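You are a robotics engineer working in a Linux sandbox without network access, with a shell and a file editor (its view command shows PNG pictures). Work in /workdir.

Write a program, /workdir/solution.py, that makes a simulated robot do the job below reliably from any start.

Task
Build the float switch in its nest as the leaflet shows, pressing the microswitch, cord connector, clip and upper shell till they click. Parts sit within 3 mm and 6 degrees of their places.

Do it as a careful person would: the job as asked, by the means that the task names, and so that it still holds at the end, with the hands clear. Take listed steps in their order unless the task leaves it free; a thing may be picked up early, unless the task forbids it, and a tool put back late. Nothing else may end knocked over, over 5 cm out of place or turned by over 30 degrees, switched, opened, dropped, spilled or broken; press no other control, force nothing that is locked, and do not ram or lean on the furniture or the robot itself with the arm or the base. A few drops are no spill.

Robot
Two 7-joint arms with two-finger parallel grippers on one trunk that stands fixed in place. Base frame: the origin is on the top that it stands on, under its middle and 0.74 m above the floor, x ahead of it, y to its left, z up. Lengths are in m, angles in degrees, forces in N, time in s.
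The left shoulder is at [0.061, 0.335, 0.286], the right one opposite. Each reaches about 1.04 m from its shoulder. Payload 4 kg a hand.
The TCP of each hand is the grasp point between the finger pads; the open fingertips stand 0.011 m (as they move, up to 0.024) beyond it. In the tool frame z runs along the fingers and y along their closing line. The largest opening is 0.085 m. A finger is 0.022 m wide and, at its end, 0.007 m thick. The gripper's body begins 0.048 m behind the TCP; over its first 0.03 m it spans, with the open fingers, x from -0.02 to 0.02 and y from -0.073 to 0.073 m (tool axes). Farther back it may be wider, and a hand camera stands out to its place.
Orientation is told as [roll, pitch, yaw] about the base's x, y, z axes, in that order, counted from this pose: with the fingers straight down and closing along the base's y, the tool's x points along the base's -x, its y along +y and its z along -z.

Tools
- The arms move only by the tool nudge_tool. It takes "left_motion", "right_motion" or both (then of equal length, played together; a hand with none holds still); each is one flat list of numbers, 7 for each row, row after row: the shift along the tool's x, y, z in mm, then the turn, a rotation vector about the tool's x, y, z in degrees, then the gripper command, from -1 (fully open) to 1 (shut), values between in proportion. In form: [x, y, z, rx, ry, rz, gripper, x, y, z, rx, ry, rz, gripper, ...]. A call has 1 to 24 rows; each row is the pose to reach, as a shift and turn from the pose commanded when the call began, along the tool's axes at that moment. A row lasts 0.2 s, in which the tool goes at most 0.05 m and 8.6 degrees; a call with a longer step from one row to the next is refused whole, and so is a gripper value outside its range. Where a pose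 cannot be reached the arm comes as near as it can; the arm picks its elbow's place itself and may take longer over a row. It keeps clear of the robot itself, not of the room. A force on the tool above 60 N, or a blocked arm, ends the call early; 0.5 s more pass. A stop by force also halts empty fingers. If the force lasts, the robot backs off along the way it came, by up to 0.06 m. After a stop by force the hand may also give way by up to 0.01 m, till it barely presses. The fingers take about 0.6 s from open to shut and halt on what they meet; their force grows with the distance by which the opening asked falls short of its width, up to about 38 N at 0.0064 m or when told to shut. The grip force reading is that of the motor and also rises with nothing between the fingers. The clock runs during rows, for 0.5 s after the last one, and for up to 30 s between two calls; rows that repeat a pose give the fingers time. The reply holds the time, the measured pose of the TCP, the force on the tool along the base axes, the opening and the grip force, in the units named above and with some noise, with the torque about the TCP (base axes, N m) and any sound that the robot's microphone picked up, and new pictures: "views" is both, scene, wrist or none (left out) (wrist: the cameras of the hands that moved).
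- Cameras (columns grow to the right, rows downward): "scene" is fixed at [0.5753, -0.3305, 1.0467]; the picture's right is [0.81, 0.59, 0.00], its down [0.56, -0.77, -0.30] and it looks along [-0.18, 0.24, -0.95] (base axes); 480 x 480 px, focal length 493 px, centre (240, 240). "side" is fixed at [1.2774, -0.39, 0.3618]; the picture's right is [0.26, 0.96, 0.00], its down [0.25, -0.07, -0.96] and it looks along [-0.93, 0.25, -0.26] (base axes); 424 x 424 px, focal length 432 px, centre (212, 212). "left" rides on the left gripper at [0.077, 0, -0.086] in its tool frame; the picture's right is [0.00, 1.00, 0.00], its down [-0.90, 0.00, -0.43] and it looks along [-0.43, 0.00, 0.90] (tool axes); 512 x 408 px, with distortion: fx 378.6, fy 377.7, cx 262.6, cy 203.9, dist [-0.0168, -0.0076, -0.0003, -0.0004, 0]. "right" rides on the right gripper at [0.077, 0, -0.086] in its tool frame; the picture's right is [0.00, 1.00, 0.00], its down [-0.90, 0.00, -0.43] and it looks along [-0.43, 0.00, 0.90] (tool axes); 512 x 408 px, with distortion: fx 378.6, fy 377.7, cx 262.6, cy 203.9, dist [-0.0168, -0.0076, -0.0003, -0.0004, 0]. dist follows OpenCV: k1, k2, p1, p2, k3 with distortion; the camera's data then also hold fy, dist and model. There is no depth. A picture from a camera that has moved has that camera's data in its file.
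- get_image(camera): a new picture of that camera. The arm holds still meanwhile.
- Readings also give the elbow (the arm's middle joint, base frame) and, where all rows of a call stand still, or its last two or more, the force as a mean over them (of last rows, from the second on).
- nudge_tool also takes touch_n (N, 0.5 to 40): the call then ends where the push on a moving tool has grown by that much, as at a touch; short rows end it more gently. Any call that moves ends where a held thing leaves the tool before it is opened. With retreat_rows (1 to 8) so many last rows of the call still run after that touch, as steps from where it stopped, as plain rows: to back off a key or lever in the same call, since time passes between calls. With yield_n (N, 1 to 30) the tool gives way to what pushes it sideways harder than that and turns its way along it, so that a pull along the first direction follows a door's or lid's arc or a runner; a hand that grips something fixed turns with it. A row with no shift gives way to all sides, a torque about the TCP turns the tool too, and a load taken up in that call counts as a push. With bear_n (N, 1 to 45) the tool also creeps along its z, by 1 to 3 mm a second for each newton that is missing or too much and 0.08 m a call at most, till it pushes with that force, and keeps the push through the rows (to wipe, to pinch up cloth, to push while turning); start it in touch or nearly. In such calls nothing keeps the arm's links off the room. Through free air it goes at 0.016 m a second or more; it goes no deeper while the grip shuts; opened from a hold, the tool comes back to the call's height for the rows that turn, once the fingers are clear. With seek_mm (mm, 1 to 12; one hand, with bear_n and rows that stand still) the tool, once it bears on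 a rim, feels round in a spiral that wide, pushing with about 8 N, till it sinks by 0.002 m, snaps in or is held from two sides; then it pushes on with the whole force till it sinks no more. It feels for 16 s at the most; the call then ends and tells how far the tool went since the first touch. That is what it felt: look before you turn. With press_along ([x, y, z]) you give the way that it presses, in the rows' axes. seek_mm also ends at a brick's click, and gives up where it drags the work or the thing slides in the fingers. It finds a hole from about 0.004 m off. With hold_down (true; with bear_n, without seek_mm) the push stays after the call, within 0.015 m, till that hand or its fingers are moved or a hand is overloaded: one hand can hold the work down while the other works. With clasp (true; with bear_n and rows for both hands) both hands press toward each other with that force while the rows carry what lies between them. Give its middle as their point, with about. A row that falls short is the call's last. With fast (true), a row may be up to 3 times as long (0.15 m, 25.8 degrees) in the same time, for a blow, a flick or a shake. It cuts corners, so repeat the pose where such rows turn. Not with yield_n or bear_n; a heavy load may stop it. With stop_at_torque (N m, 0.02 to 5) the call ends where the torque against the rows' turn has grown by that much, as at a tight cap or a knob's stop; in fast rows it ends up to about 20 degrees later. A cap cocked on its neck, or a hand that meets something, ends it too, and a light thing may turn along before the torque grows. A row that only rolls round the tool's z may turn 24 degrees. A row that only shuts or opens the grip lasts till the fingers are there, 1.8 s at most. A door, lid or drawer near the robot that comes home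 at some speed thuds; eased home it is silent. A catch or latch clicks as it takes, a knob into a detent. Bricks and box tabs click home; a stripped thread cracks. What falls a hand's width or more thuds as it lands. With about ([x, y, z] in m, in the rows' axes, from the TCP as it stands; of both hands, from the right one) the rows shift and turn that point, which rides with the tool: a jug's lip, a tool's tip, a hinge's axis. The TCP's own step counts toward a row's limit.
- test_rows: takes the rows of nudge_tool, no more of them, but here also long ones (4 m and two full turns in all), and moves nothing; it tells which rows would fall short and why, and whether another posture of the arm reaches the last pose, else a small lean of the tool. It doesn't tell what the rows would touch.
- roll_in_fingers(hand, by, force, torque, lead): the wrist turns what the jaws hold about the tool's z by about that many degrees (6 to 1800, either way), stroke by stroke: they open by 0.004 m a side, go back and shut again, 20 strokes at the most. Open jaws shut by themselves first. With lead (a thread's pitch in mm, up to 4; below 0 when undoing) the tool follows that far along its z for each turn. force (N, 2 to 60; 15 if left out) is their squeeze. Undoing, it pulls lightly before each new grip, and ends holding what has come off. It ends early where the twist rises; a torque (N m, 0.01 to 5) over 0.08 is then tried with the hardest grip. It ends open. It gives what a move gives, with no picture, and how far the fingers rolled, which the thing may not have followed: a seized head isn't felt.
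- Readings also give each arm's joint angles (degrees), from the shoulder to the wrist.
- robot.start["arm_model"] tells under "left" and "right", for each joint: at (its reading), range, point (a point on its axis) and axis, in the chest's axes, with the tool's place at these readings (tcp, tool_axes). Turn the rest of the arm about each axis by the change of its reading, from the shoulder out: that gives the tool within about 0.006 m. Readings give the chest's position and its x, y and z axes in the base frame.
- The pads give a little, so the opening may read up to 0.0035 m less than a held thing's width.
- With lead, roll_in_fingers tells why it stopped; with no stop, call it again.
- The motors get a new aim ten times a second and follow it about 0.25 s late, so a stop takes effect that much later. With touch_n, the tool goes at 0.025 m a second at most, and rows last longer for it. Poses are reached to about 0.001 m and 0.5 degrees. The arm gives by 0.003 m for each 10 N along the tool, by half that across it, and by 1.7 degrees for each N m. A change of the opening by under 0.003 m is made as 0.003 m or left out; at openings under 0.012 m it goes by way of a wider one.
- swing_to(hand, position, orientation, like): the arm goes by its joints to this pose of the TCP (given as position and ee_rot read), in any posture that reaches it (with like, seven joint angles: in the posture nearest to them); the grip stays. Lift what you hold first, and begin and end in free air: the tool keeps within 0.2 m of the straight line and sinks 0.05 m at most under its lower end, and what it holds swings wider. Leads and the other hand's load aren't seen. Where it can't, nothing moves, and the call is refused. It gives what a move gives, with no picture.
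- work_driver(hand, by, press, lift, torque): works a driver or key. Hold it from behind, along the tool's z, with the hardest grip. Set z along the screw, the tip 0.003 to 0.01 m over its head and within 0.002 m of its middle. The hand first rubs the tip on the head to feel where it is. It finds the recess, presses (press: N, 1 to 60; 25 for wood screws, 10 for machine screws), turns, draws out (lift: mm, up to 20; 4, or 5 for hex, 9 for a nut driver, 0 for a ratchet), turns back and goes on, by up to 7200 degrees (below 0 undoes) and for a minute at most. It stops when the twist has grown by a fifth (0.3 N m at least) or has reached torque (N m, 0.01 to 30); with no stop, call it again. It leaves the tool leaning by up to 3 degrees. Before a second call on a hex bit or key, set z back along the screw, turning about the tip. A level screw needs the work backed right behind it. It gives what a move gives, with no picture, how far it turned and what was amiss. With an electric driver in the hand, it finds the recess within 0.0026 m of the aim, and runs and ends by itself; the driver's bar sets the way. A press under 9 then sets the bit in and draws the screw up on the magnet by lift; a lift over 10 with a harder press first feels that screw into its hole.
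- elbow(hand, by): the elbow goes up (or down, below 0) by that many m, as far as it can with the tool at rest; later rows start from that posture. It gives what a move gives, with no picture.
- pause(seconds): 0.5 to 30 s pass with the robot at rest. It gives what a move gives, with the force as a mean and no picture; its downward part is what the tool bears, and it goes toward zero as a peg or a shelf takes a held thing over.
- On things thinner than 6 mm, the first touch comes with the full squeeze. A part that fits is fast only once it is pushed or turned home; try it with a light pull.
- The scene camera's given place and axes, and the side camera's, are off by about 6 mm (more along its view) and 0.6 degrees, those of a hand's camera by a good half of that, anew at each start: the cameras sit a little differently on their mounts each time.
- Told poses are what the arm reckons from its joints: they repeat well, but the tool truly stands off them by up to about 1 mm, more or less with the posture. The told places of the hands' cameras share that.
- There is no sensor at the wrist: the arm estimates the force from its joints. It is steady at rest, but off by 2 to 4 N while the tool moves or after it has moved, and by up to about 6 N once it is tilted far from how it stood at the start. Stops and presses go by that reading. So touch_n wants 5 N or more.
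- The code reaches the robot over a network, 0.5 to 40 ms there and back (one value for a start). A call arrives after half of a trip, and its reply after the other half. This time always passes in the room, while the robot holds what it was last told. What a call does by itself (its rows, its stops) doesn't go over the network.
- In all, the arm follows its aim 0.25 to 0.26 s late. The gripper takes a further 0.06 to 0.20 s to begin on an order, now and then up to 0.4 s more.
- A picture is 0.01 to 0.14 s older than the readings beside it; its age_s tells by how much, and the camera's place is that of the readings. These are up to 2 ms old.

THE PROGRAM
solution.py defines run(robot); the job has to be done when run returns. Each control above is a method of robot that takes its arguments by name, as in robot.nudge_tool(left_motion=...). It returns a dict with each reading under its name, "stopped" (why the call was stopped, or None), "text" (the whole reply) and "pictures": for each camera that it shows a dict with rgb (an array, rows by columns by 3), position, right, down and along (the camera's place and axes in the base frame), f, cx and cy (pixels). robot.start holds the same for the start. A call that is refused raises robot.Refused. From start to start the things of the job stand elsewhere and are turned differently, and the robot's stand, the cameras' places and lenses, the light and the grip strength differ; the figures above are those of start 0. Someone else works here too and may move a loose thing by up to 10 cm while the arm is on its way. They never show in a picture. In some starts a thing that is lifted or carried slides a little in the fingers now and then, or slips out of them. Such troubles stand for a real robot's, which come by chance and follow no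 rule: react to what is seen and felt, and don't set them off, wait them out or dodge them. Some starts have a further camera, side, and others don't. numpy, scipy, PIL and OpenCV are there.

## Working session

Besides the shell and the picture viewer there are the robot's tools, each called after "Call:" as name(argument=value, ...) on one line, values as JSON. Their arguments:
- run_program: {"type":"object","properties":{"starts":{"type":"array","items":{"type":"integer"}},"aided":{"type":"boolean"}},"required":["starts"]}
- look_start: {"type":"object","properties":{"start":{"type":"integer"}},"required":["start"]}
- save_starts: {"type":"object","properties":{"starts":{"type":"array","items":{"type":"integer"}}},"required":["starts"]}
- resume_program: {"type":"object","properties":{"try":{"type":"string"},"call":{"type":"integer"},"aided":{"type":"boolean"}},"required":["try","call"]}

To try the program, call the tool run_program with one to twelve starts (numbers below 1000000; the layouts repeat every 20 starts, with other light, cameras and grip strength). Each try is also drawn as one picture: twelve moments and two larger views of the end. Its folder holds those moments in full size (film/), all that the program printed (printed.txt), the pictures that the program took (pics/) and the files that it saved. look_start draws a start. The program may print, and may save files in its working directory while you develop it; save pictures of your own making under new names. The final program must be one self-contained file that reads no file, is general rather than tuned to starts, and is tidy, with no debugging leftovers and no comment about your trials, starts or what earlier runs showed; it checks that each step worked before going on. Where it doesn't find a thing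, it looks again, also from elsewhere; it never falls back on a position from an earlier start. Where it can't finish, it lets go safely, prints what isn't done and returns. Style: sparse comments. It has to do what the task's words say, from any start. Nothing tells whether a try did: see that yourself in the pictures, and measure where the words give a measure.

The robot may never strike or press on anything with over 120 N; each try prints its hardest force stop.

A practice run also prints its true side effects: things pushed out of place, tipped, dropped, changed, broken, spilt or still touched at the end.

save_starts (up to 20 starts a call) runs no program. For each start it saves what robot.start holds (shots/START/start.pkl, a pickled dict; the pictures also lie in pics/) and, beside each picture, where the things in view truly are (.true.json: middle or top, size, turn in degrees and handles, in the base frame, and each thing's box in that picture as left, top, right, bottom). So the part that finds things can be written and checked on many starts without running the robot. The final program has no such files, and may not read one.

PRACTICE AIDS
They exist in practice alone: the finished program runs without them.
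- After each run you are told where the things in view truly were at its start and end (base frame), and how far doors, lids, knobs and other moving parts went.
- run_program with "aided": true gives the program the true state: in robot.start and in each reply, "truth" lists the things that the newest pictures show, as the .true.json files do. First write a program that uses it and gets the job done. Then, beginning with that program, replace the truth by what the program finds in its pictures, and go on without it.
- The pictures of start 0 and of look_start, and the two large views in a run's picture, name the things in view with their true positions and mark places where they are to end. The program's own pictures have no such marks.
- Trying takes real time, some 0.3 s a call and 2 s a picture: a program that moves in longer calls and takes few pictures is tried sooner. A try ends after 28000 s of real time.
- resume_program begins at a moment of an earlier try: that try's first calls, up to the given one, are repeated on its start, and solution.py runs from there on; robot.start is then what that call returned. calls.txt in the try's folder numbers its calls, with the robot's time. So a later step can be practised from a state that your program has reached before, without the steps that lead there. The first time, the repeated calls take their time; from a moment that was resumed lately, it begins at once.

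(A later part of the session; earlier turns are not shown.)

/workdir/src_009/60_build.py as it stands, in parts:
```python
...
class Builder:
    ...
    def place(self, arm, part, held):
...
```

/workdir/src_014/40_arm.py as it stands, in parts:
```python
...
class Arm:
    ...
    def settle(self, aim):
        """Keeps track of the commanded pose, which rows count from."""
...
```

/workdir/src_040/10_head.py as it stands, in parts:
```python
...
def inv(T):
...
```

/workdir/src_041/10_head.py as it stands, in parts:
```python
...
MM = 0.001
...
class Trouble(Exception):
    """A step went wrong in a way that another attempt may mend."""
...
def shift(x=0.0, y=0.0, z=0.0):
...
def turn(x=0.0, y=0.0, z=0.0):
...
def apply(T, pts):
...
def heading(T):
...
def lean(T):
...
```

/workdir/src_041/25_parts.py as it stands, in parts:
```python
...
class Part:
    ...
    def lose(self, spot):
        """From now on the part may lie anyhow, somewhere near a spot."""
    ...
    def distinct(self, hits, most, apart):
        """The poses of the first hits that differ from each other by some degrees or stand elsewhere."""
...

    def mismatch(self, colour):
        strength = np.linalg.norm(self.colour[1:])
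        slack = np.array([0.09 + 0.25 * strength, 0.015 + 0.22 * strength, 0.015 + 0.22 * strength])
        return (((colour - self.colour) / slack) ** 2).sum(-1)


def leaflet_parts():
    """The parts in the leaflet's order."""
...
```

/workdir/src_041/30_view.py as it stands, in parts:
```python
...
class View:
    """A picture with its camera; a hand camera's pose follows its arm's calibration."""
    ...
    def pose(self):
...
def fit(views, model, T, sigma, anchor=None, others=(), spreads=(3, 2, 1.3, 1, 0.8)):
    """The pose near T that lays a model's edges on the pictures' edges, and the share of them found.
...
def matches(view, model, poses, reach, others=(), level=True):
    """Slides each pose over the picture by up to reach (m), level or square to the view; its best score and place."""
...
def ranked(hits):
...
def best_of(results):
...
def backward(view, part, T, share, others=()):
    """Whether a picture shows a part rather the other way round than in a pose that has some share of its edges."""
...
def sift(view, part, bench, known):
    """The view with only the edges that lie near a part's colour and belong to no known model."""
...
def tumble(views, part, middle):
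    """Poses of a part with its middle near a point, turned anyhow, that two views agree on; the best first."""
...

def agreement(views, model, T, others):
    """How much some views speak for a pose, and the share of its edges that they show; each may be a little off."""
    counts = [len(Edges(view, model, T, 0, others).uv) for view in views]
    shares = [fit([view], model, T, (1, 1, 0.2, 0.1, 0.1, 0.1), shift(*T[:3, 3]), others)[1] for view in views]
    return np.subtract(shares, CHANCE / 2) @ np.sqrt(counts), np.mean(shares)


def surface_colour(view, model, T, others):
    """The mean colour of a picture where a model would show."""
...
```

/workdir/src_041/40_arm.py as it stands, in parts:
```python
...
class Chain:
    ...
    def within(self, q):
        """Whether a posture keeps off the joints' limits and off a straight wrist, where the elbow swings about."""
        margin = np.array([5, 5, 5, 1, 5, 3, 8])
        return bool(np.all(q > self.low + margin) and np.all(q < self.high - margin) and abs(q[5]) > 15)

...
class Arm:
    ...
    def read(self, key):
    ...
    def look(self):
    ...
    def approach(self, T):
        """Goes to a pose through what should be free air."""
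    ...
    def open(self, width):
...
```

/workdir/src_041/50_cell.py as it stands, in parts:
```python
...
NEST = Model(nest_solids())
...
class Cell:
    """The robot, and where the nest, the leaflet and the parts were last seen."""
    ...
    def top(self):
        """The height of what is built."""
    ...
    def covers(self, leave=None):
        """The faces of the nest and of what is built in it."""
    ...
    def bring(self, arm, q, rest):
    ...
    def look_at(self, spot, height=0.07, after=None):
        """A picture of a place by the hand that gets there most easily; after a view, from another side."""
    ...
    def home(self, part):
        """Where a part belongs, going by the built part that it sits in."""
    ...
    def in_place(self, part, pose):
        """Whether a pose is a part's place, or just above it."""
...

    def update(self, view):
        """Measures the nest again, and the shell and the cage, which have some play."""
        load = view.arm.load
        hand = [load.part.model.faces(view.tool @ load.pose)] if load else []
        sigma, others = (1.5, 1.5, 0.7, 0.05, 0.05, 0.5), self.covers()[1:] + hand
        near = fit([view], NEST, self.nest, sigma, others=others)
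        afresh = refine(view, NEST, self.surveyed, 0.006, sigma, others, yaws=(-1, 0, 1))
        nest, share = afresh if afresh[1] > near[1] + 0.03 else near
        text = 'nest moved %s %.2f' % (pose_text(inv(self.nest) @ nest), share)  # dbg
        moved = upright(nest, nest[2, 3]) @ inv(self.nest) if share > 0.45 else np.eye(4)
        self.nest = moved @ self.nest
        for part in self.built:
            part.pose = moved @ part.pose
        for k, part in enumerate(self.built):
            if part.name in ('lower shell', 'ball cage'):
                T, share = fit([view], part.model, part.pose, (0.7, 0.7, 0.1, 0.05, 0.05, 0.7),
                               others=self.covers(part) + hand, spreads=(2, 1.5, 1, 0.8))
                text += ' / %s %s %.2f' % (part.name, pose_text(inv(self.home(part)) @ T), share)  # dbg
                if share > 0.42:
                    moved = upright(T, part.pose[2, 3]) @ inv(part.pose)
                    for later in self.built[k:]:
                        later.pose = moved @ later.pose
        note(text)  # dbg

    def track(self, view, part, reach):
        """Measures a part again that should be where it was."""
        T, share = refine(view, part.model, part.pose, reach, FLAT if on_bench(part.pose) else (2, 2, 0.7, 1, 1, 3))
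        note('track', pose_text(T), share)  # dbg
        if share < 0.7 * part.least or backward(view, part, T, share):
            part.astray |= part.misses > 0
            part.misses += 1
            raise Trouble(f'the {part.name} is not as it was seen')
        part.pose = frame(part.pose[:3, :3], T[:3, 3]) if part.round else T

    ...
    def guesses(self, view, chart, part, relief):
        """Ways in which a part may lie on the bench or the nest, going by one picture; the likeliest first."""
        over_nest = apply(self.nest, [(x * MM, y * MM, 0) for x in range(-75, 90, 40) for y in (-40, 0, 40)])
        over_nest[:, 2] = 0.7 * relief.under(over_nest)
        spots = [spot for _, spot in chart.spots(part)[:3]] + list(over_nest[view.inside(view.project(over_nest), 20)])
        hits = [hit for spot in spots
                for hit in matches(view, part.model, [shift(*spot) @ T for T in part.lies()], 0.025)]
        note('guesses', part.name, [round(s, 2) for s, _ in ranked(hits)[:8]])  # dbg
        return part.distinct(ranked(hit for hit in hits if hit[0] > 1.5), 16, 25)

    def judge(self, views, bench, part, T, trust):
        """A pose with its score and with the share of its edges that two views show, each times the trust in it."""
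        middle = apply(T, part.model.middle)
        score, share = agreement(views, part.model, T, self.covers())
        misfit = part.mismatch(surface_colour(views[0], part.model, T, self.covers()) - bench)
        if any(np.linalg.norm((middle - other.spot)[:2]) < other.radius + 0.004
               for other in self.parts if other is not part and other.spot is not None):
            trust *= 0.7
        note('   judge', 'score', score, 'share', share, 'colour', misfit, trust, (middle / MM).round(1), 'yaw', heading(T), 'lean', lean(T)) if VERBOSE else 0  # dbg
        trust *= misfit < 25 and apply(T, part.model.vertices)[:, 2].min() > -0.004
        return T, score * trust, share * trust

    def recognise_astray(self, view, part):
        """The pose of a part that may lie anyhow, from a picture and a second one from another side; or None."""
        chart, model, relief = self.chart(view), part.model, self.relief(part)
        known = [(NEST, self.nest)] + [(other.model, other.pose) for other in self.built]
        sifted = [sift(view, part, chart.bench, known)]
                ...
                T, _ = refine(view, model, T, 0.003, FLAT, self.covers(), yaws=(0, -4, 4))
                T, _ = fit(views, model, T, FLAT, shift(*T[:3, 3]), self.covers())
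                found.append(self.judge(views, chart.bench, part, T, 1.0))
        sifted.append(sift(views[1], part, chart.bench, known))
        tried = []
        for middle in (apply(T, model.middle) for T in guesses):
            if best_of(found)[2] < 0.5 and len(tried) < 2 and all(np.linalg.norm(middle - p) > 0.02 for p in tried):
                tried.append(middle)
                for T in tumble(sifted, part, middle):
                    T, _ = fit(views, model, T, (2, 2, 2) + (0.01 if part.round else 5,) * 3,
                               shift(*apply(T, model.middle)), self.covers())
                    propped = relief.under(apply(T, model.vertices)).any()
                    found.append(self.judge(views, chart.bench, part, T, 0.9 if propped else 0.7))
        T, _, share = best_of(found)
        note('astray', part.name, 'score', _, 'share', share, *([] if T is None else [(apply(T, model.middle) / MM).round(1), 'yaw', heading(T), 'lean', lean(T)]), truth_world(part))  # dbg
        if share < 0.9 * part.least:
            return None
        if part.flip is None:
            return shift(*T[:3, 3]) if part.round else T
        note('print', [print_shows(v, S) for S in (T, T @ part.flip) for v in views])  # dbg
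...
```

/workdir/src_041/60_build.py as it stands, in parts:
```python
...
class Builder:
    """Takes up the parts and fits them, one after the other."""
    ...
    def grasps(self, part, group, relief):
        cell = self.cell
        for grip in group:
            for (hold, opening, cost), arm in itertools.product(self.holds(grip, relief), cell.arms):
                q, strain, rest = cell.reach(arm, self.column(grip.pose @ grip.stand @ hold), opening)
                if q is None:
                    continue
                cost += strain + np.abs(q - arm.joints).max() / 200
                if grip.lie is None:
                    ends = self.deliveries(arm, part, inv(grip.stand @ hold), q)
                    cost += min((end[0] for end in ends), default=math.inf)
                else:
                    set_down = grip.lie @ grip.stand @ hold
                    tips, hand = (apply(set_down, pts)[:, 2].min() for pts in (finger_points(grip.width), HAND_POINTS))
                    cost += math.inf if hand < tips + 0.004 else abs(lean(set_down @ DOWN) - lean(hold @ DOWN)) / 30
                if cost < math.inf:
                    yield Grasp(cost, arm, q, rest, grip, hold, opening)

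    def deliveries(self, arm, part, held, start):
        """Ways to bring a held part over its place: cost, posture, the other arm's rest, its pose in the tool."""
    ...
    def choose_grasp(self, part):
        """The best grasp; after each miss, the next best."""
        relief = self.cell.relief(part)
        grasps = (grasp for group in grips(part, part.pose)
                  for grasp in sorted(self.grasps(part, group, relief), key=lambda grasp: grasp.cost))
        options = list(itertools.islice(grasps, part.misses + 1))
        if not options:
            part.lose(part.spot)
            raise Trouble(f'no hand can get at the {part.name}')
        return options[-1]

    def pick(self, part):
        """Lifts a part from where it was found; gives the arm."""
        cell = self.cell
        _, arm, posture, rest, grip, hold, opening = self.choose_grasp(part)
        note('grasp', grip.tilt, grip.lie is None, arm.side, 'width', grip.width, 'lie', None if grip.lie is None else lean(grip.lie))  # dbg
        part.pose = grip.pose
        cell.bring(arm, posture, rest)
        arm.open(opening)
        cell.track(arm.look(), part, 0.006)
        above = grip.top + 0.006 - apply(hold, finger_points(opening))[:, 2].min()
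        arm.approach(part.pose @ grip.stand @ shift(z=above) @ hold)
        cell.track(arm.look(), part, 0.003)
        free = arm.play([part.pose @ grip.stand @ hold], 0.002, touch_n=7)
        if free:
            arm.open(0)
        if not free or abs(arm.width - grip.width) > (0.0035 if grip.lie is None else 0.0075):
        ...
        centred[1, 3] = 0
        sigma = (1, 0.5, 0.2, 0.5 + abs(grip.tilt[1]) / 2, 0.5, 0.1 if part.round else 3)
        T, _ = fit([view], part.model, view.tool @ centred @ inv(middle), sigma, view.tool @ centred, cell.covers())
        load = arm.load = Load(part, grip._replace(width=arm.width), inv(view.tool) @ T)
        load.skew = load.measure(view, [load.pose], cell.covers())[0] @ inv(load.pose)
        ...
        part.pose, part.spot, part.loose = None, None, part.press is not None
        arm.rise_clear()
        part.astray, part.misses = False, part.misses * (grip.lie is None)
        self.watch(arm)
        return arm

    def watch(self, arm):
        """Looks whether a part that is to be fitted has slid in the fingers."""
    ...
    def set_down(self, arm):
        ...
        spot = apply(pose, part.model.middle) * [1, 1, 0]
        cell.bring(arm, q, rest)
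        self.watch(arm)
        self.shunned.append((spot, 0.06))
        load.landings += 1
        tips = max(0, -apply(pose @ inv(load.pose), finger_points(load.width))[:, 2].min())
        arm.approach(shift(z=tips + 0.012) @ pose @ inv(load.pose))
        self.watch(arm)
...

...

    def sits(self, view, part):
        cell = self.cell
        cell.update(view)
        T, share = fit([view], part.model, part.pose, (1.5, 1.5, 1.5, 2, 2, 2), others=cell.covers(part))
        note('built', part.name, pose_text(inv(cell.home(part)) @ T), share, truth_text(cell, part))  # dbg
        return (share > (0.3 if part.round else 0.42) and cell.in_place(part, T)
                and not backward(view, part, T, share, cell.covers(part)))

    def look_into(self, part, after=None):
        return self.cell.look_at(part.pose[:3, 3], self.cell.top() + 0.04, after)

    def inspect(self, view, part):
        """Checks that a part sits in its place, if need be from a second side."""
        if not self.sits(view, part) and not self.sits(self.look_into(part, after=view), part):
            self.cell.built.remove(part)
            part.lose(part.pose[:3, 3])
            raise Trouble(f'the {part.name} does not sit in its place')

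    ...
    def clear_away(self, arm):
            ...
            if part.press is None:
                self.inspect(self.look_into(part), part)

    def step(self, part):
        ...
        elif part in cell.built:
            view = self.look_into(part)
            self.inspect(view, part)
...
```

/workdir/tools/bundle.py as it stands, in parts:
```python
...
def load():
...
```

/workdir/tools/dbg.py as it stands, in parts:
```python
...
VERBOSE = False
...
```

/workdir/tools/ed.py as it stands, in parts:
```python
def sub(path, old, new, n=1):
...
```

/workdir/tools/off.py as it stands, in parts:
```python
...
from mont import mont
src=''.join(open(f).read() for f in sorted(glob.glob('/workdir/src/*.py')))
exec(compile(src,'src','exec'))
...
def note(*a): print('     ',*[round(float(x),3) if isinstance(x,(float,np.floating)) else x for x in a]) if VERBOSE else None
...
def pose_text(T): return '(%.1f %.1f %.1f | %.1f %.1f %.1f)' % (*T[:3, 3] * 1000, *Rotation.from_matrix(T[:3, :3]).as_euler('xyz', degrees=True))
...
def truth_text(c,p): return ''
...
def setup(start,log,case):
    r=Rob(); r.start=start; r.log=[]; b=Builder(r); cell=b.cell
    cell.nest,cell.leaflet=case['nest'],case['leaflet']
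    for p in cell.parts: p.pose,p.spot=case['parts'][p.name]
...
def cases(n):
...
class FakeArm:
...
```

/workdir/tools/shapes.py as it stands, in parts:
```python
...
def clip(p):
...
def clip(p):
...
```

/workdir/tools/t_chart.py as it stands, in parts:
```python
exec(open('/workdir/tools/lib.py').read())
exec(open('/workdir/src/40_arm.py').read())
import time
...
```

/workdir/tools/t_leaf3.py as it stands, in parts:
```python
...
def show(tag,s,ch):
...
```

```bash
cd /workdir; cat > /tmp/e.py <<'EOF'
exec(open('tools/ed.py').read())
sub('40_arm.py', "and abs(q[5]) > 15)", "and q[5] > 15)")
sub('25_parts.py', '''    def mismatch(self, colour):
        strength = np.linalg.norm(self.colour[1:])
        slack = np.array([0.09 + 0.25 * strength, 0.015 + 0.22 * strength, 0.015 + 0.22 * strength])
        return (((colour - self.colour) / slack) ** 2).sum(-1)
''', '''    def mismatch(self, colour, shade=0.0):
        """How far a colour is from its own, which some shade may darken."""
        strength, off = np.linalg.norm(self.colour[1:]), colour - self.colour
        slack = np.array([0.09 + 0.25 * strength, 0.015 + 0.22 * strength, 0.015 + 0.22 * strength])
        return (((off - np.clip(off, [-shade, 0, 0], 0)) / slack) ** 2).sum(-1)
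''')
sub('50_cell.py', '''    def update(self, view):
''', '''    def sits(self, view, part):
        """Whether a picture shows a part in its place."""
        self.update(view)
        T, share = fit([view], part.model, self.home(part), (1.5, 1.5, 1.5, 2, 2, 2), others=self.covers(part))
        note('built', part.name, pose_text(inv(self.home(part)) @ T), share, truth_text(self, part))  # dbg
        return (share > (0.3 if part.round else 0.42) and self.in_place(part, T)
                and not backward(view, part, T, share, self.covers(part)))

    def look_into(self, part, after=None):
        return self.look_at(self.home(part)[:3, 3], self.top() + 0.04, after)

    def update(self, view):
''')
sub('50_cell.py', '''            part.astray |= part.misses > 0
            part.misses += 1
''', '''            part.astray |= part.misses > 1
''')
sub('50_cell.py', '''        return part.distinct(ranked(hit for hit in hits if hit[0] > 1.5), 16, 25)

    def judge(self, views, bench, part, T, trust):
        """A pose with its score and with the share of its edges that two views show, each times the trust in it."""
        middle = apply(T, part.model.middle)
        score, share = agreement(views, part.model, T, self.covers())
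        misfit = part.mismatch(surface_colour(views[0], part.model, T, self.covers()) - bench)
        if any(np.linalg.norm((middle - other.spot)[:2]) < other.radius + 0.004
               for other in self.parts if other is not part and other.spot is not None):
            trust *= 0.7
        note('   judge', 'score', score, 'share', share, 'colour', misfit, trust, (middle / MM).round(1), 'yaw', heading(T), 'lean', lean(T)) if VERBOSE else 0  # dbg
        trust *= misfit < 25 and apply(T, part.model.vertices)[:, 2].min() > -0.004
        return T, score * trust, share * trust

    def recognise_astray(self, view, part):
        """The pose of a part that may lie anyhow, from a picture and a second one from another side; or None."""
        chart, model, relief = self.chart(view), part.model, self.relief(part)
        known''', '''        return part.distinct(ranked((score * self.vacancy(part, T), T) for score, T in hits if score > 1.5), 16, 25)

    def vacancy(self, part, T):
        """The trust in a pose of a part, which is less where another part was seen."""
        middle = apply(T, part.model.middle)
        taken = any(np.linalg.norm((middle - other.spot)[:2]) < other.radius + 0.004
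                    for other in self.parts if other is not part and other.spot is not None)
        return 0.7 if taken else 1.0

    def misfit(self, view, bench, part, T):
        """How far a picture's colour is from a part's where that would show; in the nest it lies in the shade."""
        shade = 0.35 * (np.linalg.norm((T - self.nest)[:2, 3]) < 0.07)
        return part.mismatch(surface_colour(view, part.model, T, self.covers()) - bench, shade)

    def judge(self, views, bench, part, T, trust):
        """A pose with its score and with the share of its edges that two views show, each times the trust in it."""
        score, share = agreement(views, part.model, T, self.covers())
        possible = self.misfit(views[0], bench, part, T) < 25 and apply(T, part.model.vertices)[:, 2].min() > -0.004
        note('   judge', 'score', score, 'share', share, 'colour', self.misfit(views[0], bench, part, T), trust, (apply(T, part.model.middle) / MM).round(1), 'yaw', heading(T), 'lean', lean(T)) if VERBOSE else 0  # dbg
        trust *= self.vacancy(part, T) * possible
        return T, score * trust, share * trust

    def dropped_in(self, view, bench, part):
        """Whether a part has fallen right into its place."""
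        return (self.misfit(view, bench, part, self.home(part)) < 17 and self.sits(view, part)
                and self.sits(self.look_into(part, after=view), part))

    def recognise_astray(self, view, part):
        """The pose of a part that may lie anyhow, from a picture and a second one from another side; or None."""
        chart, model, relief = self.chart(view), part.model, self.relief(part)
        if self.dropped_in(view, chart.bench, part):
            return self.home(part)
        known''')
sub('60_build.py', '''        part.pose = grip.pose
        cell.bring(arm, posture, rest)
''', '''        part.pose, misses = grip.pose, part.misses
        part.misses += 1
        cell.bring(arm, posture, rest)
''')
sub('60_build.py', '''            part.lose(part.spot)
            part.misses += 1
''', '''            part.lose(part.spot)
''')
sub('60_build.py', "False, part.misses * (grip.lie is None)", "False, misses * (grip.lie is None)")
sub('60_build.py', '''        cell.bring(arm, q, rest)
        self.watch(arm)
        self.shunned.append((spot, 0.06))
''', '''        self.shunned.append((spot, 0.06))
        cell.bring(arm, q, rest)
        self.watch(arm)
''')
s=open('src/60_build.py').read()
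a=s.index('    def sits(self, view, part):'); b=s.index('    def inspect(self')
s=s[:a]+s[b:]
s=s.replace('''        if not self.sits(view, part) and not self.sits(self.look_into(part, after=view), part):
            self.cell.built.remove(part)
''','''        cell = self.cell
        if not cell.sits(view, part) and not cell.sits(cell.look_into(part, after=view), part):
            cell.built.remove(part)
''').replace("self.inspect(self.look_into(part), part)","self.inspect(self.cell.look_into(part), part)").replace("view = self.look_into(part)","view = cell.look_into(part)")
open('src/60_build.py','w').write(s)
EOF
python3 /tmp/e.py; grep -n "look_into\|sits(" src/*.py; awk 'length>120 && !/# dbg/' src/*.py
```

```text
src/50_cell.py:222:    def sits(self, view, part):
src/50_cell.py:230:    def look_into(self, part, after=None):
src/50_cell.py:349:        return (self.misfit(view, bench, part, self.home(part)) < 17 and self.sits(view, part)
src/50_cell.py:350:                and self.sits(self.look_into(part, after=view), part))
src/60_build.py:274:        if not cell.sits(view, part) and not cell.sits(cell.look_into(part, after=view), part):
src/60_build.py:319:                self.inspect(self.cell.look_into(part), part)
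src/60_build.py:328:            view = cell.look_into(part)
```

```bash
cd /workdir; cat > /tmp/g.py <<'EOF'
exec(open('/workdir/tools/off.py').read())
VERBOSE=False
for k,(c,(b,cell,part,v1,v2)) in enumerate(cases('041_start108')):
    chart=cell.chart(v1); home=cell.home(part)
    d=cell.dropped_in(v1,chart.bench,part)
    txt=''
    if k<10:
        known=[(NEST,cell.nest)]+[(o.model,o.pose) for o in cell.built]
        g=cell.guesses(sift(v1,part,chart.bench,known),chart,part,cell.relief(part))
        txt=[int(np.linalg.norm((apply(T,part.model.middle)-apply(home,part.model.middle))[:2])*1000) for T in g]
    print(k,part.name,d,round(cell.misfit(v1,chart.bench,part,home),1),cell.sits(v1,part),cell.sits(v2,part),txt,flush=True)
EOF
python3 /tmp/g.py
```

```text
Traceback (most recent call last):
  File "/tmp/g.py", line 5, in <module>
    d=cell.dropped_in(v1,chart.bench,part)
  File "src", line 1465, in dropped_in
  File "src", line 1340, in sits
  File "src", line 1355, in update
  File "src", line 600, in refine
TypeError: 'NoneType' object is not subscriptable
```

```bash
cd /workdir; sed -i "s/cell.nest,cell.leaflet=case\['nest'\],case\['leaflet'\]/cell.nest,cell.leaflet=case['nest'],case['leaflet']; cell.surveyed=cell.nest/" tools/off.py; python3 /tmp/g.py
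```

```text
0 cord connector True 0.6 True True [93, 86, 93, 87, 88, 85, 90, 88, 90, 86, 87, 91, 90, 4, 86, 88]
1 cord connector False 1.3 True False [132, 8, 80, 8, 133, 80, 150, 153, 17, 138, 121, 7, 7, 97, 18, 149]
2 cord connector True 0.2 True True [102, 84, 1, 89, 83, 6, 8, 6, 2, 24, 86, 87, 5, 81, 3, 4]
3 cord connector True 0.0 True True [85, 89, 89, 6, 88, 85, 90, 87, 87, 89, 90, 87, 90, 89, 90, 87]
4 cord connector True 0.3 True True [93, 90, 92, 92, 91, 10, 91, 92, 91, 92, 5, 53, 6, 90, 45, 92]
5 cord connector True 0.1 True True [32, 6, 82, 4, 29, 97, 97, 82, 4, 35, 1, 2, 24, 27, 56, 81]
6 cord connector False 19.9 False True [45, 101, 46, 13, 15, 2, 34, 14, 2, 46, 23, 6, 44, 24, 60, 16]
7 cord connector True 1.2 True True [29, 25, 102, 38, 32, 66, 32, 111, 114, 30, 17, 35, 87, 101, 65, 70]
8 cord connector True 0.5 True True [159, 134, 1, 7, 162, 153, 9, 163, 170, 84, 155, 145, 33, 146, 75, 158]
9 cord connector True 0.0 True True [83, 85, 5, 7, 87, 87, 8, 85, 85, 86, 85, 85, 102, 89, 107, 117]
10 cord connector False 44.0 False False 
11 ball cage True 0.2 True True 
12 ball cage True 0.3 True True 
13 ball cage True 0.5 True True 
14 ball cage True 0.8 True True 
15 ball cage True 0.4 True True 
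16 ball cage True 0.7 True True 
17 ball cage True 0.7 True True 
18 ball cage False 545.1 False False 
19 ball cage False 248.9 False False 
```

```bash
cd /workdir; cat > /tmp/c.py <<'EOF'
exec(open('/workdir/tools/off.py').read())
VERBOSE=False
R=collections.defaultdict(list)
for f in sorted(glob.glob('/workdir/view/sits_*.pkl')):
    for d in pickle.load(open(f,'rb')):
        cell=Cell.__new__(Cell); cell.parts=leaflet_parts(); cell.nest=d['nest']; cell.built=[]; cell.leaflet=d['leaflet']
        for n,T in d['built']:
            p=next(p for p in cell.parts if p.name==n); p.pose=T; cell.built.append(p)
        a=FakeArm(d); a.stray=d['stray']; v=View(d['pic'],a); v.body=np.zeros((0,4))
        bench=cell.chart(v).bench
        k=len(cell.built)
        if k<8: R[cell.parts[k].name,'empty'].append(round(float(cell.misfit(v,bench,cell.parts[k],cell.home(cell.parts[k]))),1))
        p=cell.built.pop()
        R[p.name,'there'].append(round(float(cell.misfit(v,bench,p,cell.home(p))),1))
for k in sorted(R): print(k,sorted(R[k]))
EOF
python3 /tmp/c.py
```

```text
('ball cage', 'empty') [422.0, 435.8, 463.9, 472.5, 473.8, 483.0, 483.2, 518.8, 549.3, 564.0, 694.5, 762.1, 767.2, 767.9, 784.2, 796.9, 844.0, 850.3, 880.1, 923.9]
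('ball cage', 'there') [0.0, 0.1, 0.1, 0.1, 0.1, 0.1, 0.1, 0.2, 0.2, 0.2, 0.2, 0.2, 0.2, 0.2, 0.3, 0.3, 0.4, 0.5, 1.5]
('clip', 'empty') [21.0, 21.2, 21.2, 21.2, 21.4, 21.6, 21.8, 21.9, 21.9, 21.9, 22.0, 22.0, 22.1, 22.2, 22.4, 22.4, 22.5, 22.5, 22.5]
('clip', 'there') [0.0, 0.0, 0.0, 0.0, 0.0, 0.0, 0.0, 0.1, 0.1, 0.1, 0.1, 0.1, 0.1, 0.1, 0.1, 0.2, 0.2, 0.2, 0.3]
('cord connector', 'empty') [13.7, 13.8, 14.4, 14.8, 15.6, 15.8, 16.9, 18.0, 35.0, 38.1, 38.4, 41.6, 42.1, 43.7, 45.1, 45.5, 48.9, 50.3, 50.6, 56.3]
('cord connector', 'there') [0.2, 0.2, 0.3, 0.4, 0.4, 0.4, 0.7, 0.7, 0.9, 1.0, 2.1, 2.1, 2.6, 2.6, 2.9, 3.0, 3.2, 3.4, 3.4, 3.6]
('lower shell', 'there') [0.2, 0.3, 0.3, 0.3, 0.4, 0.4, 0.4, 0.5, 0.5, 0.5, 0.6, 0.7, 0.7, 0.8, 0.8, 0.8, 0.9, 1.0, 1.0, 1.2]
('microswitch', 'empty') [482.8, 483.9, 494.0, 507.3, 513.7, 532.0, 539.9, 541.8, 548.6, 571.4, 579.3, 580.4, 593.0, 597.5, 597.8, 598.9, 601.3, 602.6, 659.4, 709.0]
('microswitch', 'there') [6.0, 8.9, 9.2, 10.2, 11.6, 12.7, 12.8, 13.1, 13.4, 13.5, 13.6, 16.3, 16.7, 19.9, 20.1, 20.8, 21.5, 22.0, 22.9, 23.8]
('steel ball', 'empty') [0.9, 1.0, 1.1, 1.1, 1.1, 1.2, 1.2, 1.3, 1.3, 1.4, 1.4, 1.4, 1.5, 1.7, 1.7, 1.8, 2.7, 3.8, 4.1]
('steel ball', 'there') [0.1, 0.3, 0.5, 0.6, 0.8, 0.9, 1.0, 3.8, 4.4, 4.6, 4.9, 5.1, 5.1, 5.2, 6.0, 6.2, 6.4, 6.8, 7.9]
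('striker', 'empty') [21.7, 22.1, 22.3, 22.4, 22.4, 22.4, 22.4, 22.4, 22.4, 22.5, 22.7, 22.7, 22.8, 22.9, 23.0, 23.4, 23.6, 23.6, 23.6]
('striker', 'there') [0.0, 0.0, 0.0, 0.0, 0.1, 0.1, 0.2, 0.4, 0.8, 0.8, 0.8, 0.9, 1.0, 1.0, 1.0, 1.2, 1.4, 1.4, 1.7]
('upper shell', 'empty') [17.3, 17.6, 17.8, 17.9, 18.0, 18.0, 18.0, 18.1, 18.4, 18.5, 18.8, 19.0, 19.3, 19.4, 19.4, 19.5, 19.7, 19.8, 19.8]
('upper shell', 'there') [0.0, 0.0, 0.0, 0.0, 0.0, 0.0, 0.0, 0.0, 0.0, 0.0, 0.0, 0.0, 0.0, 0.0, 0.0, 0.1, 0.1, 0.1]
```

```bash
cd /workdir; cat > /tmp/e.py <<'EOF'
exec(open('tools/ed.py').read())
sub('25_parts.py', '''    def mismatch(self, colour, shade=0.0):
        """How far a colour is from its own, which some shade may darken."""
''', '''    def mismatch(self, colour, in_nest=False):
        """How far a colour is from its own; in the nest the light is dimmer and bluer."""
''')
sub('25_parts.py', "np.clip(off, [-shade, 0, 0], 0)", "in_nest * np.clip(off, [-0.5, 0, 0], [0, 0, 0.06])")
sub('50_cell.py', '''        """How far a picture's colour is from a part's where that would show; in the nest it lies in the shade."""
        shade = 0.35 * (np.linalg.norm((T - self.nest)[:2, 3]) < 0.07)
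        return part.mismatch(surface_colour(view, part.model, T, self.covers()) - bench, shade)
''', '''        """How far a picture's colour is from a part's where that would show."""
        colour = surface_colour(view, part.model, T, self.covers()) - bench
        return part.mismatch(colour, in_nest=np.linalg.norm((T - self.nest)[:2, 3]) < 0.07)
''')
sub('50_cell.py', '''    def dropped_in(self, view, bench, part):
        """Whether a part has fallen right into its place."""
        return (self.misfit(view, bench, part, self.home(part)) < 17 and self.sits(view, part)
                and self.sits(self.look_into(part, after=view), part))
''', '''    def askew(self, view, part):
        """The pose in which a picture shows a part lying on its place, as a list of one or none."""
        model, middle = part.model, shift(*part.model.middle)
        poses = [self.home(part) @ middle @ shift(z=0.003) @ turn(*by) @ inv(middle)
                 for by in itertools.product(range(-20, 21, 10), repeat=3)]
        hits = ranked(matches(view, model, poses, 0.006, self.covers()))[:4]
        T, share = best_of(settle([view], part, T, self.covers()) for _, T in hits)
        note('askew', pose_text(inv(self.home(part)) @ T), share)  # dbg
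        return [T] if share > 0.5 else []
''')
sub('50_cell.py', '''        if self.dropped_in(view, chart.bench, part):
            return self.home(part)
        known = [(NEST, self.nest)] + [(other.model, other.pose) for other in self.built]
        sifted = [sift(view, part, chart.bench, known)]
        guesses = self.guesses(sifted[0], chart, part, relief)
        if not guesses:
            return None
        views, found = [view, self.look_at(apply(guesses[0], model.middle), 0.1, after=view)], [(None, 0, 0)]
        for T in guesses:
''', '''        landed = []
        if self.misfit(view, chart.bench, part, self.home(part)) < 15:
            if self.sits(view, part) and self.sits(self.look_into(part, after=view), part):
                return self.home(part)
            landed = self.askew(view, part)
        known = [(NEST, self.nest)] + [(other.model, other.pose) for other in self.built]
        sifted = [sift(view, part, chart.bench, known)]
        guesses = landed + self.guesses(sifted[0], chart, part, relief)
        if not guesses:
            return None
        views, found = [view, self.look_at(apply(guesses[0], model.middle), 0.1, after=view)], [(None, 0, 0)]
        for T in guesses:
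''')
sub('50_cell.py', '''                for T in tumble(sifted, part, middle):
                    T, _ = fit(views, model, T, (2, 2, 2) + (0.01 if part.round else 5,) * 3,
                               shift(*apply(T, model.middle)), self.covers())
''', '''                for T in landed * (len(tried) == 1) + tumble(sifted, part, middle):
                    T, _ = settle(views, part, T, self.covers())
''')
sub('30_view.py', '''def agreement(''', '''def settle(views, part, T, others):
    """Fits a part that may lie anyhow."""
    sigma = (2, 2, 2) + (0.01 if part.round else 5,) * 3
    return fit(views, part.model, T, sigma, shift(*apply(T, part.model.middle)), others)


def agreement(''')
EOF
python3 /tmp/e.py; awk 'length>120 && !/# dbg/' src/*.py; cat > /tmp/c.py <<'EOF'
exec(open('/workdir/tools/off.py').read())
VERBOSE=False
R=collections.defaultdict(list)
last=[]
def note(*a):
    if a[0]=='askew': last[:]=a[1:]
for f in sorted(glob.glob('/workdir/view/sits_*.pkl')):
    for d in pickle.load(open(f,'rb')):
        cell=Cell.__new__(Cell); cell.parts=leaflet_parts(); cell.nest=d['nest']; cell.built=[]; cell.leaflet=d['leaflet']
        for n,T in d['built']:
            p=next(p for p in cell.parts if p.name==n); p.pose=T; cell.built.append(p)
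        a=FakeArm(d); a.stray=d['stray']; v=View(d['pic'],a); v.body=np.zeros((0,4))
        bench=cell.chart(v).bench
        k=len(cell.built)
        if k<8:
            p=cell.parts[k]; m=round(float(cell.misfit(v,bench,p,cell.home(p))),1)
            if m<15: cell.askew(v,p); m=(m,round(last[1],2))
            else: m=(m,)
            R[p.name,'empty'].append(m)
        p=cell.built.pop()
        R[p.name,'there'].append(round(float(cell.misfit(v,bench,p,cell.home(p))),1))
for k in sorted(R): print(k,sorted(R[k]))
EOF
time python3 /tmp/c.py
```

```text
('ball cage', 'empty') [(369.7,), (383.5,), (410.4,), (416.1,), (418.8,), (427.3,), (429.0,), (461.3,), (492.8,), (502.6,), (630.6,), (695.9,), (698.8,), (700.0,), (716.1,), (729.7,), (775.4,), (783.0,), (808.9,), (855.8,)]
('ball cage', 'there') [0.0, 0.0, 0.0, 0.0, 0.0, 0.0, 0.0, 0.0, 0.0, 0.1, 0.1, 0.1, 0.1, 0.1, 0.1, 0.1, 0.1, 0.2, 0.2]
('clip', 'empty') [(18.8,), (19.0,), (19.0,), (19.2,), (19.2,), (19.5,), (19.5,), (19.6,), (19.7,), (20.0,), (20.0,), (20.0,), (20.1,), (20.3,), (20.3,), (20.4,), (20.5,), (20.5,), (20.6,)]
('clip', 'there') [0.0, 0.0, 0.0, 0.0, 0.0, 0.0, 0.0, 0.0, 0.0, 0.0, 0.0, 0.0, 0.0, 0.0, 0.0, 0.0, 0.0, 0.0, 0.1]
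('cord connector', 'empty') [(8.5, 0.38), (8.8, 0.38), (9.2, 0.42), (9.3, 0.41), (10.3, 0.4), (10.3, 0.4), (11.2, 0.38), (12.3, 0.43), (24.4,), (26.7,), (27.5,), (30.0,), (30.4,), (31.9,), (32.8,), (33.4,), (36.3,), (37.6,), (38.1,), (42.9,)]
('cord connector', 'there') [0.2, 0.2, 0.3, 0.4, 0.4, 0.4, 0.4, 0.4, 0.6, 0.6, 0.7, 0.7, 0.7, 0.8, 0.8, 0.9, 0.9, 0.9, 1.0, 1.0]
('lower shell', 'there') [0.1, 0.2, 0.2, 0.3, 0.3, 0.3, 0.4, 0.4, 0.5, 0.5, 0.5, 0.5, 0.5, 0.5, 0.5, 0.6, 0.6, 0.7, 0.8, 0.8]
('microswitch', 'empty') [(445.1,), (446.2,), (456.2,), (468.9,), (476.0,), (494.0,), (502.0,), (502.7,), (510.8,), (533.6,), (541.0,), (541.5,), (554.1,), (558.0,), (558.9,), (560.1,), (562.3,), (563.2,), (618.6,), (668.2,)]
('microswitch', 'there') [1.6, 2.8, 3.0, 3.5, 4.2, 4.4, 4.7, 4.8, 4.8, 4.9, 4.9, 5.5, 6.1, 7.1, 7.6, 7.9, 8.4, 8.5, 9.1, 9.6]
('steel ball', 'empty') [(0.9, 0.27), (1.0, 0.24), (1.1, 0.25), (1.1, 0.26), (1.1, 0.3), (1.2, 0.26), (1.2, 0.3), (1.3, 0.23), (1.3, 0.23), (1.4, 0.24), (1.4, 0.24), (1.4, 0.28), (1.5, 0.27), (1.7, 0.22), (1.7, 0.24), (1.8, 0.26), (2.3, 0.21), (2.9, 0.19), (3.1, 0.21)]
('steel ball', 'there') [0.1, 0.3, 0.5, 0.6, 0.8, 0.9, 1.0, 3.8, 4.4, 4.6, 4.9, 5.1, 5.1, 5.2, 6.0, 6.2, 6.4, 6.8, 7.9]
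('striker', 'empty') [(19.3,), (19.8,), (19.9,), (20.0,), (20.5,), (20.7,), (20.7,), (20.8,), (20.8,), (20.9,), (20.9,), (21.0,), (21.1,), (21.1,), (21.2,), (21.3,), (21.4,), (21.9,), (21.9,)]
('striker', 'there') [0.0, 0.0, 0.0, 0.0, 0.1, 0.1, 0.2, 0.4, 0.8, 0.8, 0.8, 0.9, 1.0, 1.0, 1.0, 1.2, 1.4, 1.4, 1.7]
('upper shell', 'empty') [(17.3,), (17.6,), (17.8,), (17.9,), (18.0,), (18.0,), (18.0,), (18.1,), (18.4,), (18.5,), (18.8,), (18.9,), (19.2,), (19.4,), (19.4,), (19.5,), (19.7,), (19.7,), (19.8,)]
('upper shell', 'there') [0.0, 0.0, 0.0, 0.0, 0.0, 0.0, 0.0, 0.0, 0.0, 0.0, 0.0, 0.0, 0.0, 0.0, 0.0, 0.1, 0.1, 0.1]
real	0m19.170s
user	0m31.662s
sys	0m0.456s
```

```bash
cd /workdir; cat > /tmp/e.py <<'EOF'
exec(open('tools/ed.py').read())
sub('50_cell.py', '''        model, middle = part.model, shift(*part.model.middle)
        poses = [self.home(part) @ middle @ shift(z=0.003) @ turn(*by) @ inv(middle)
                 for by in itertools.product(range(-20, 21, 10), repeat=3)]
        hits = ranked(matches(view, model, poses, 0.006, self.covers()))[:4]
''', '''        middle = shift(*part.model.middle)
        poses = [self.home(part) @ middle @ shift(z=0.003) @ turn(*by) @ inv(middle)
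                 for by in itertools.product([0] if part.round else range(-20, 21, 10), repeat=3)]
        hits = ranked(matches(view, part.model, poses, 0.006, self.covers()))[:4]
''')
EOF
python3 /tmp/e.py; sed -i "s|glob.glob('/workdir/src/\*.py')|glob.glob('/workdir/'+os.environ.get('SRC','src')+'/*.py')|" tools/off.py; python3 - <<'EOF'
import pickle,glob,numpy as np
for d in sorted(glob.glob('/workdir/runs/02[5-9]*'))+sorted(glob.glob('/workdir/runs/03[1-5]*')):
    try: cs=pickle.load(open(d+'/cases.pkl','rb'))
    except Exception: continue
    ks=[k for k,c in enumerate(cs) if c['truth'] and np.linalg.norm(np.array(c['truth']['centre'][:2])-c['nest'][:2,3])<0.075]
    print(d.split('/')[-1],len(cs),[(k,cs[k]['part'][-5:]) for k in ks][:100] if len(ks)<30 else (len(ks),[(k,cs[k]['part'][-5:]) for k in ks if cs[k]['part']!='microswitch']))
EOF
```

```text
025_start21 27 [(3, 'ector'), (7, 'ector'), (8, 'ector'), (9, 'ector'), (10, 'ector'), (11, 'ector'), (12, 'ector'), (13, 'ector'), (14, 'ector'), (15, 'ector'), (16, 'ector'), (17, 'ector'), (18, 'ector'), (19, 'ector'), (20, 'ector'), (21, 'ector'), (22, 'ector'), (23, 'ector'), (24, 'ector'), (25, 'ector'), (26, 'ector')]
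025_start22 20 []
025_start23 10 []
025_start24 3 []
026_start21 6 [(0, 'ector')]
027_start19 6 []
028_start25 22 []
028_start26 17 []
028_start27 16 []
028_start28 14 []
029_start29 135 (123, [(0, 'shell'), (94, ' cage'), (98, 'riker'), (99, 'riker'), (100, 'riker'), (101, 'riker'), (102, 'riker'), (103, 'riker'), (104, 'riker'), (105, 'riker'), (106, 'riker'), (107, 'riker'), (108, 'riker'), (109, 'riker'), (110, 'riker'), (111, 'riker'), (112, 'riker'), (113, 'riker'), (114, 'riker'), (115, 'riker'), (116, 'riker'), (117, 'riker'), (118, 'riker'), (119, 'riker'), (120, 'riker'), (121, 'riker'), (122, 'riker'), (123, 'riker'), (124, 'riker'), (125, 'riker'), (126, 'riker'), (127, 'riker'), (128, 'riker'), (129, 'riker'), (130, 'riker'), (131, 'riker'), (132, 'riker'), (133, 'riker'), (134, 'riker')])
029_start30 143 [(1, 'shell'), (4, 'ector'), (6, ' cage'), (8, 'riker')]
029_start31 24 [(0, 'shell'), (2, 'witch'), (13, 'riker'), (21, 'shell')]
029_start32 27 [(0, 'shell'), (6, 'ector'), (22, 'shell'), (23, 'shell'), (24, 'shell'), (25, 'shell')]
```

```bash
cd /workdir; cat > tools/x_slip.py <<'EOF'

_insert = Builder.insert
_DROPS = collections.Counter()
def _dropping_insert(self, arm):
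    cell, load, part = self.cell, arm.load, arm.load.part
    if _DROPS[part.name] >= 1:
        return _insert(self, arm)
    _DROPS[part.name] += 1
    rng = np.random.default_rng(int(abs(arm.pose[:2, 3].sum()) * 1e6))
    _, q, rest, load.pose = min(self.deliveries(arm, part, load.pose, arm.joints), key=lambda o: o[0])
    cell.bring(arm, q, rest)
    cell.update(arm.look())
    above = cell.top() + 0.006 - cell.home(part)[2, 3] + rng.choice([0, 0, 0.015])
    big = rng.choice([0.2, 1, 1])
    off = shift(*big * rng.uniform(-0.004, 0.004, 2), above) @ turn(0, big * rng.uniform(-4, 4), big * rng.uniform(-8, 8))
    arm.approach(cell.home(part) @ off @ inv(load.pose))
    note('TEST DROP', part.name, pose_text(off))
    arm.open(load.width + 0.008)
    part.lose(apply(arm.pose, (0, 0, 0.02)))
    raise Trouble(f'TEST DROP of the {part.name}')
Builder.insert = _dropping_insert
EOF
python3 tools/build.py tools/x_slip.py; cat tools/build.py
```

```text
1998 lines
import glob,sys,re
src=''.join(open(f).read() for f in sorted(glob.glob('/workdir/src/*.py')))
if 'final' in sys.argv:
    src=''.join(l for l in src.splitlines(True) if not l.rstrip().endswith('# dbg'))
else:
    src+=open('/workdir/tools/dbg.py').read()
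    for f in sys.argv[1:]: src+=open(f).read()
compile(src,'solution.py','exec')
open('/workdir/solution.py','w').write(src); print(len(src.splitlines()),'lines')
```

Call:
run_program(starts=[108,63,69,85], aided=true)

```text
start 108: the program ran to its end; ended at 1439 s after 575 calls; force stops 0; side effects: none; picture: runs/042_start108/film.png
truly, at the start (base frame, m): lower shell middle [0.147, -0.121, 0.009], turned -99.0 degrees; ball cage middle [0.419, 0.028, 0.008], turned 77.0 degrees; striker middle [0.272, -0.134, 0.01], turned 108.0 degrees; steel ball middle [0.472, -0.055, 0.01], turned -112.0 degrees; microswitch middle [0.081, -0.164, 0.005], turned -112.0 degrees; cord connector middle [0.31, 0.033, 0.008], turned 69.0 degrees; cage clip middle [0.508, 0.067, 0.008], turned 62.0 degrees; upper shell middle [0.406, -0.206, 0.014], turned -16.0 degrees; leaflet middle [0.42, 0.278, 0.133], turned 11.0 degrees
truly, at the end (base frame, m): lower shell middle [0.302, -0.05, 0.017], turned 0.0 degrees; ball cage middle [0.285, -0.05, 0.02], turned 0.0 degrees; striker middle [0.305, -0.05, 0.025], turned 0.0 degrees; steel ball middle [0.279, -0.05, 0.024], turned -108.0 degrees; microswitch middle [0.324, -0.05, 0.023], turned 0.0 degrees; cord connector middle [0.36, -0.049, 0.022], turned 3.0 degrees; cage clip middle [0.285, -0.05, 0.032], turned 1.0 degrees; upper shell middle [0.302, -0.05, 0.032], turned 0.0 degrees
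Trouble: TEST DROP of the lower shell
Trouble: TEST DROP of the microswitch
Trouble: the microswitch is nowhere to be seen
Trouble: TEST DROP of the cord connector
Trouble: TEST DROP of the ball cage
Trouble: TEST DROP of the striker
Trouble: TEST DROP of the steel ball
Trouble: TEST DROP of the clip
Trouble: TEST DROP of the upper shell
The float switch is built.
END sim time 1438.6 calls 575 real 1374

start 63: the program ran to its end; ended at 1588 s after 799 calls; force stops 0; side effects: none; picture: runs/042_start63/film.png
truly, at the start (base frame, m): lower shell middle [0.366, -0.175, 0.009], turned -130.0 degrees; ball cage middle [0.321, -0.013, 0.008], turned -74.0 degrees; striker middle [0.319, 0.103, 0.01], turned -34.0 degrees; steel ball middle [0.739, 0.13, 0.01], turned -36.0 degrees; microswitch middle [0.38, -0.06, 0.005], turned 35.0 degrees; cord connector middle [0.524, -0.183, 0.008], turned 55.0 degrees; cage clip middle [0.537, 0.112, 0.008], turned 80.0 degrees; upper shell middle [0.639, 0.064, 0.014], turned 91.0 degrees; leaflet middle [0.592, 0.299, 0.133], turned -4.0 degrees
truly, at the end (base frame, m): lower shell middle [0.502, -0.05, 0.017], turned 0.0 degrees; ball cage middle [0.485, -0.05, 0.02], turned 0.0 degrees; striker middle [0.506, -0.05, 0.025], turned -2.0 degrees; steel ball middle [0.482, -0.05, 0.024], turned -71.0 degrees; microswitch middle [0.524, -0.05, 0.023], turned 0.0 degrees; cord connector middle [0.56, -0.05, 0.022], turned 0.0 degrees; cage clip middle [0.485, -0.05, 0.032], turned 0.0 degrees; upper shell middle [0.502, -0.05, 0.032], turned 1.0 degrees
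Trouble: TEST DROP of the lower shell
Trouble: the microswitch is not as it was seen
Trouble: TEST DROP of the microswitch
Trouble: the microswitch is not as it was seen
Trouble: TEST DROP of the cord connector
TROUBLE no click cord connector
TROUBLE no click cord connector
Trouble: TEST DROP of the ball cage
Trouble: TEST DROP of the striker
Trouble: TEST DROP of the steel ball
Trouble: TEST DROP of the clip
Trouble: TEST DROP of the upper shell
The float switch is built.
END sim time 1588.4 calls 797 real 1316

start 69: the program ran to its end; ended at 1189 s after 560 calls; force stops 0; side effects: none; picture: runs/042_start69/film.png
truly, at the start (base frame, m): lower shell middle [0.504, -0.241, 0.009], turned 126.0 degrees; ball cage middle [0.555, 0.078, 0.008], turned -6.0 degrees; striker middle [0.375, -0.085, 0.01], turned -69.0 degrees; steel ball middle [0.677, 0.06, 0.01], turned 129.0 degrees; microswitch middle [0.31, -0.132, 0.005], turned 109.0 degrees; cord connector middle [0.44, 0.091, 0.008], turned -137.0 degrees; cage clip middle [0.348, 0.07, 0.008], turned -179.0 degrees; upper shell middle [0.745, -0.131, 0.014], turned -144.0 degrees; leaflet middle [0.419, 0.281, 0.133], turned -3.0 degrees
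truly, at the end (base frame, m): lower shell middle [0.502, -0.05, 0.017], turned 0.0 degrees; ball cage middle [0.485, -0.05, 0.02], turned -1.0 degrees; striker middle [0.491, -0.047, 0.027], turned 92.0 degrees; steel ball middle [0.677, 0.06, 0.01], turned 129.0 degrees; microswitch middle [0.524, -0.05, 0.023], turned 0.0 degrees; cord connector middle [0.56, -0.05, 0.022], turned 1.0 degrees; cage clip middle [0.348, 0.07, 0.008], turned -179.0 degrees; upper shell middle [0.745, -0.131, 0.014], turned -144.0 degrees
Trouble: TEST DROP of the lower shell
Trouble: TEST DROP of the microswitch
Trouble: TEST DROP of the cord connector
Trouble: TEST DROP of the ball cage
Trouble: TEST DROP of the striker
Trouble: the striker is nowhere to be seen
Trouble: the striker is nowhere to be seen
Trouble: the striker is nowhere to be seen
Trouble: the striker is nowhere to be seen
Not done: striker, steel ball, clip, upper shell
END sim time 1188.7 calls 560 real 1015

start 85: the program ran to its end; ended at 1194 s after 557 calls; force stops 0; side effects: none; picture: runs/042_start85/film.png
truly, at the start (base frame, m): lower shell middle [0.007, -0.187, 0.009], turned 12.0 degrees; ball cage middle [0.406, -0.355, 0.008], turned 54.0 degrees; striker middle [0.128, -0.214, 0.01], turned 89.0 degrees; steel ball middle [0.228, -0.368, 0.01], turned -153.0 degrees; microswitch middle [0.268, -0.091, 0.005], turned -126.0 degrees; cord connector middle [0.501, -0.311, 0.008], turned 19.0 degrees; cage clip middle [0.365, -0.154, 0.008], turned 108.0 degrees; upper shell middle [0.296, -0.534, 0.014], turned 110.0 degrees; leaflet middle [0.544, -0.04, 0.133], turned -53.0 degrees
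truly, at the end (base frame, m): lower shell middle [0.284, -0.284, 0.017], turned -45.0 degrees; ball cage middle [0.272, -0.272, 0.02], turned -46.0 degrees; striker middle [0.273, -0.273, 0.023], turned -39.0 degrees; steel ball middle [0.228, -0.368, 0.01], turned -153.0 degrees; microswitch middle [0.3, -0.3, 0.023], turned -45.0 degrees; cord connector middle [0.325, -0.325, 0.022], turned -45.0 degrees; cage clip middle [0.365, -0.154, 0.008], turned 108.0 degrees; upper shell middle [0.296, -0.534, 0.014], turned 110.0 degrees
Trouble: TEST DROP of the lower shell
Trouble: TEST DROP of the microswitch
Trouble: TEST DROP of the cord connector
Trouble: TEST DROP of the ball cage
Trouble: TEST DROP of the striker
Trouble: the striker is nowhere to be seen
Trouble: the striker is not as it was seen
Trouble: the striker is nowhere to be seen
Trouble: no hand can get at the striker
Trouble: the striker is nowhere to be seen
Not done: striker, steel ball, clip, upper shell
END sim time 1194.3 calls 557 real 992
```

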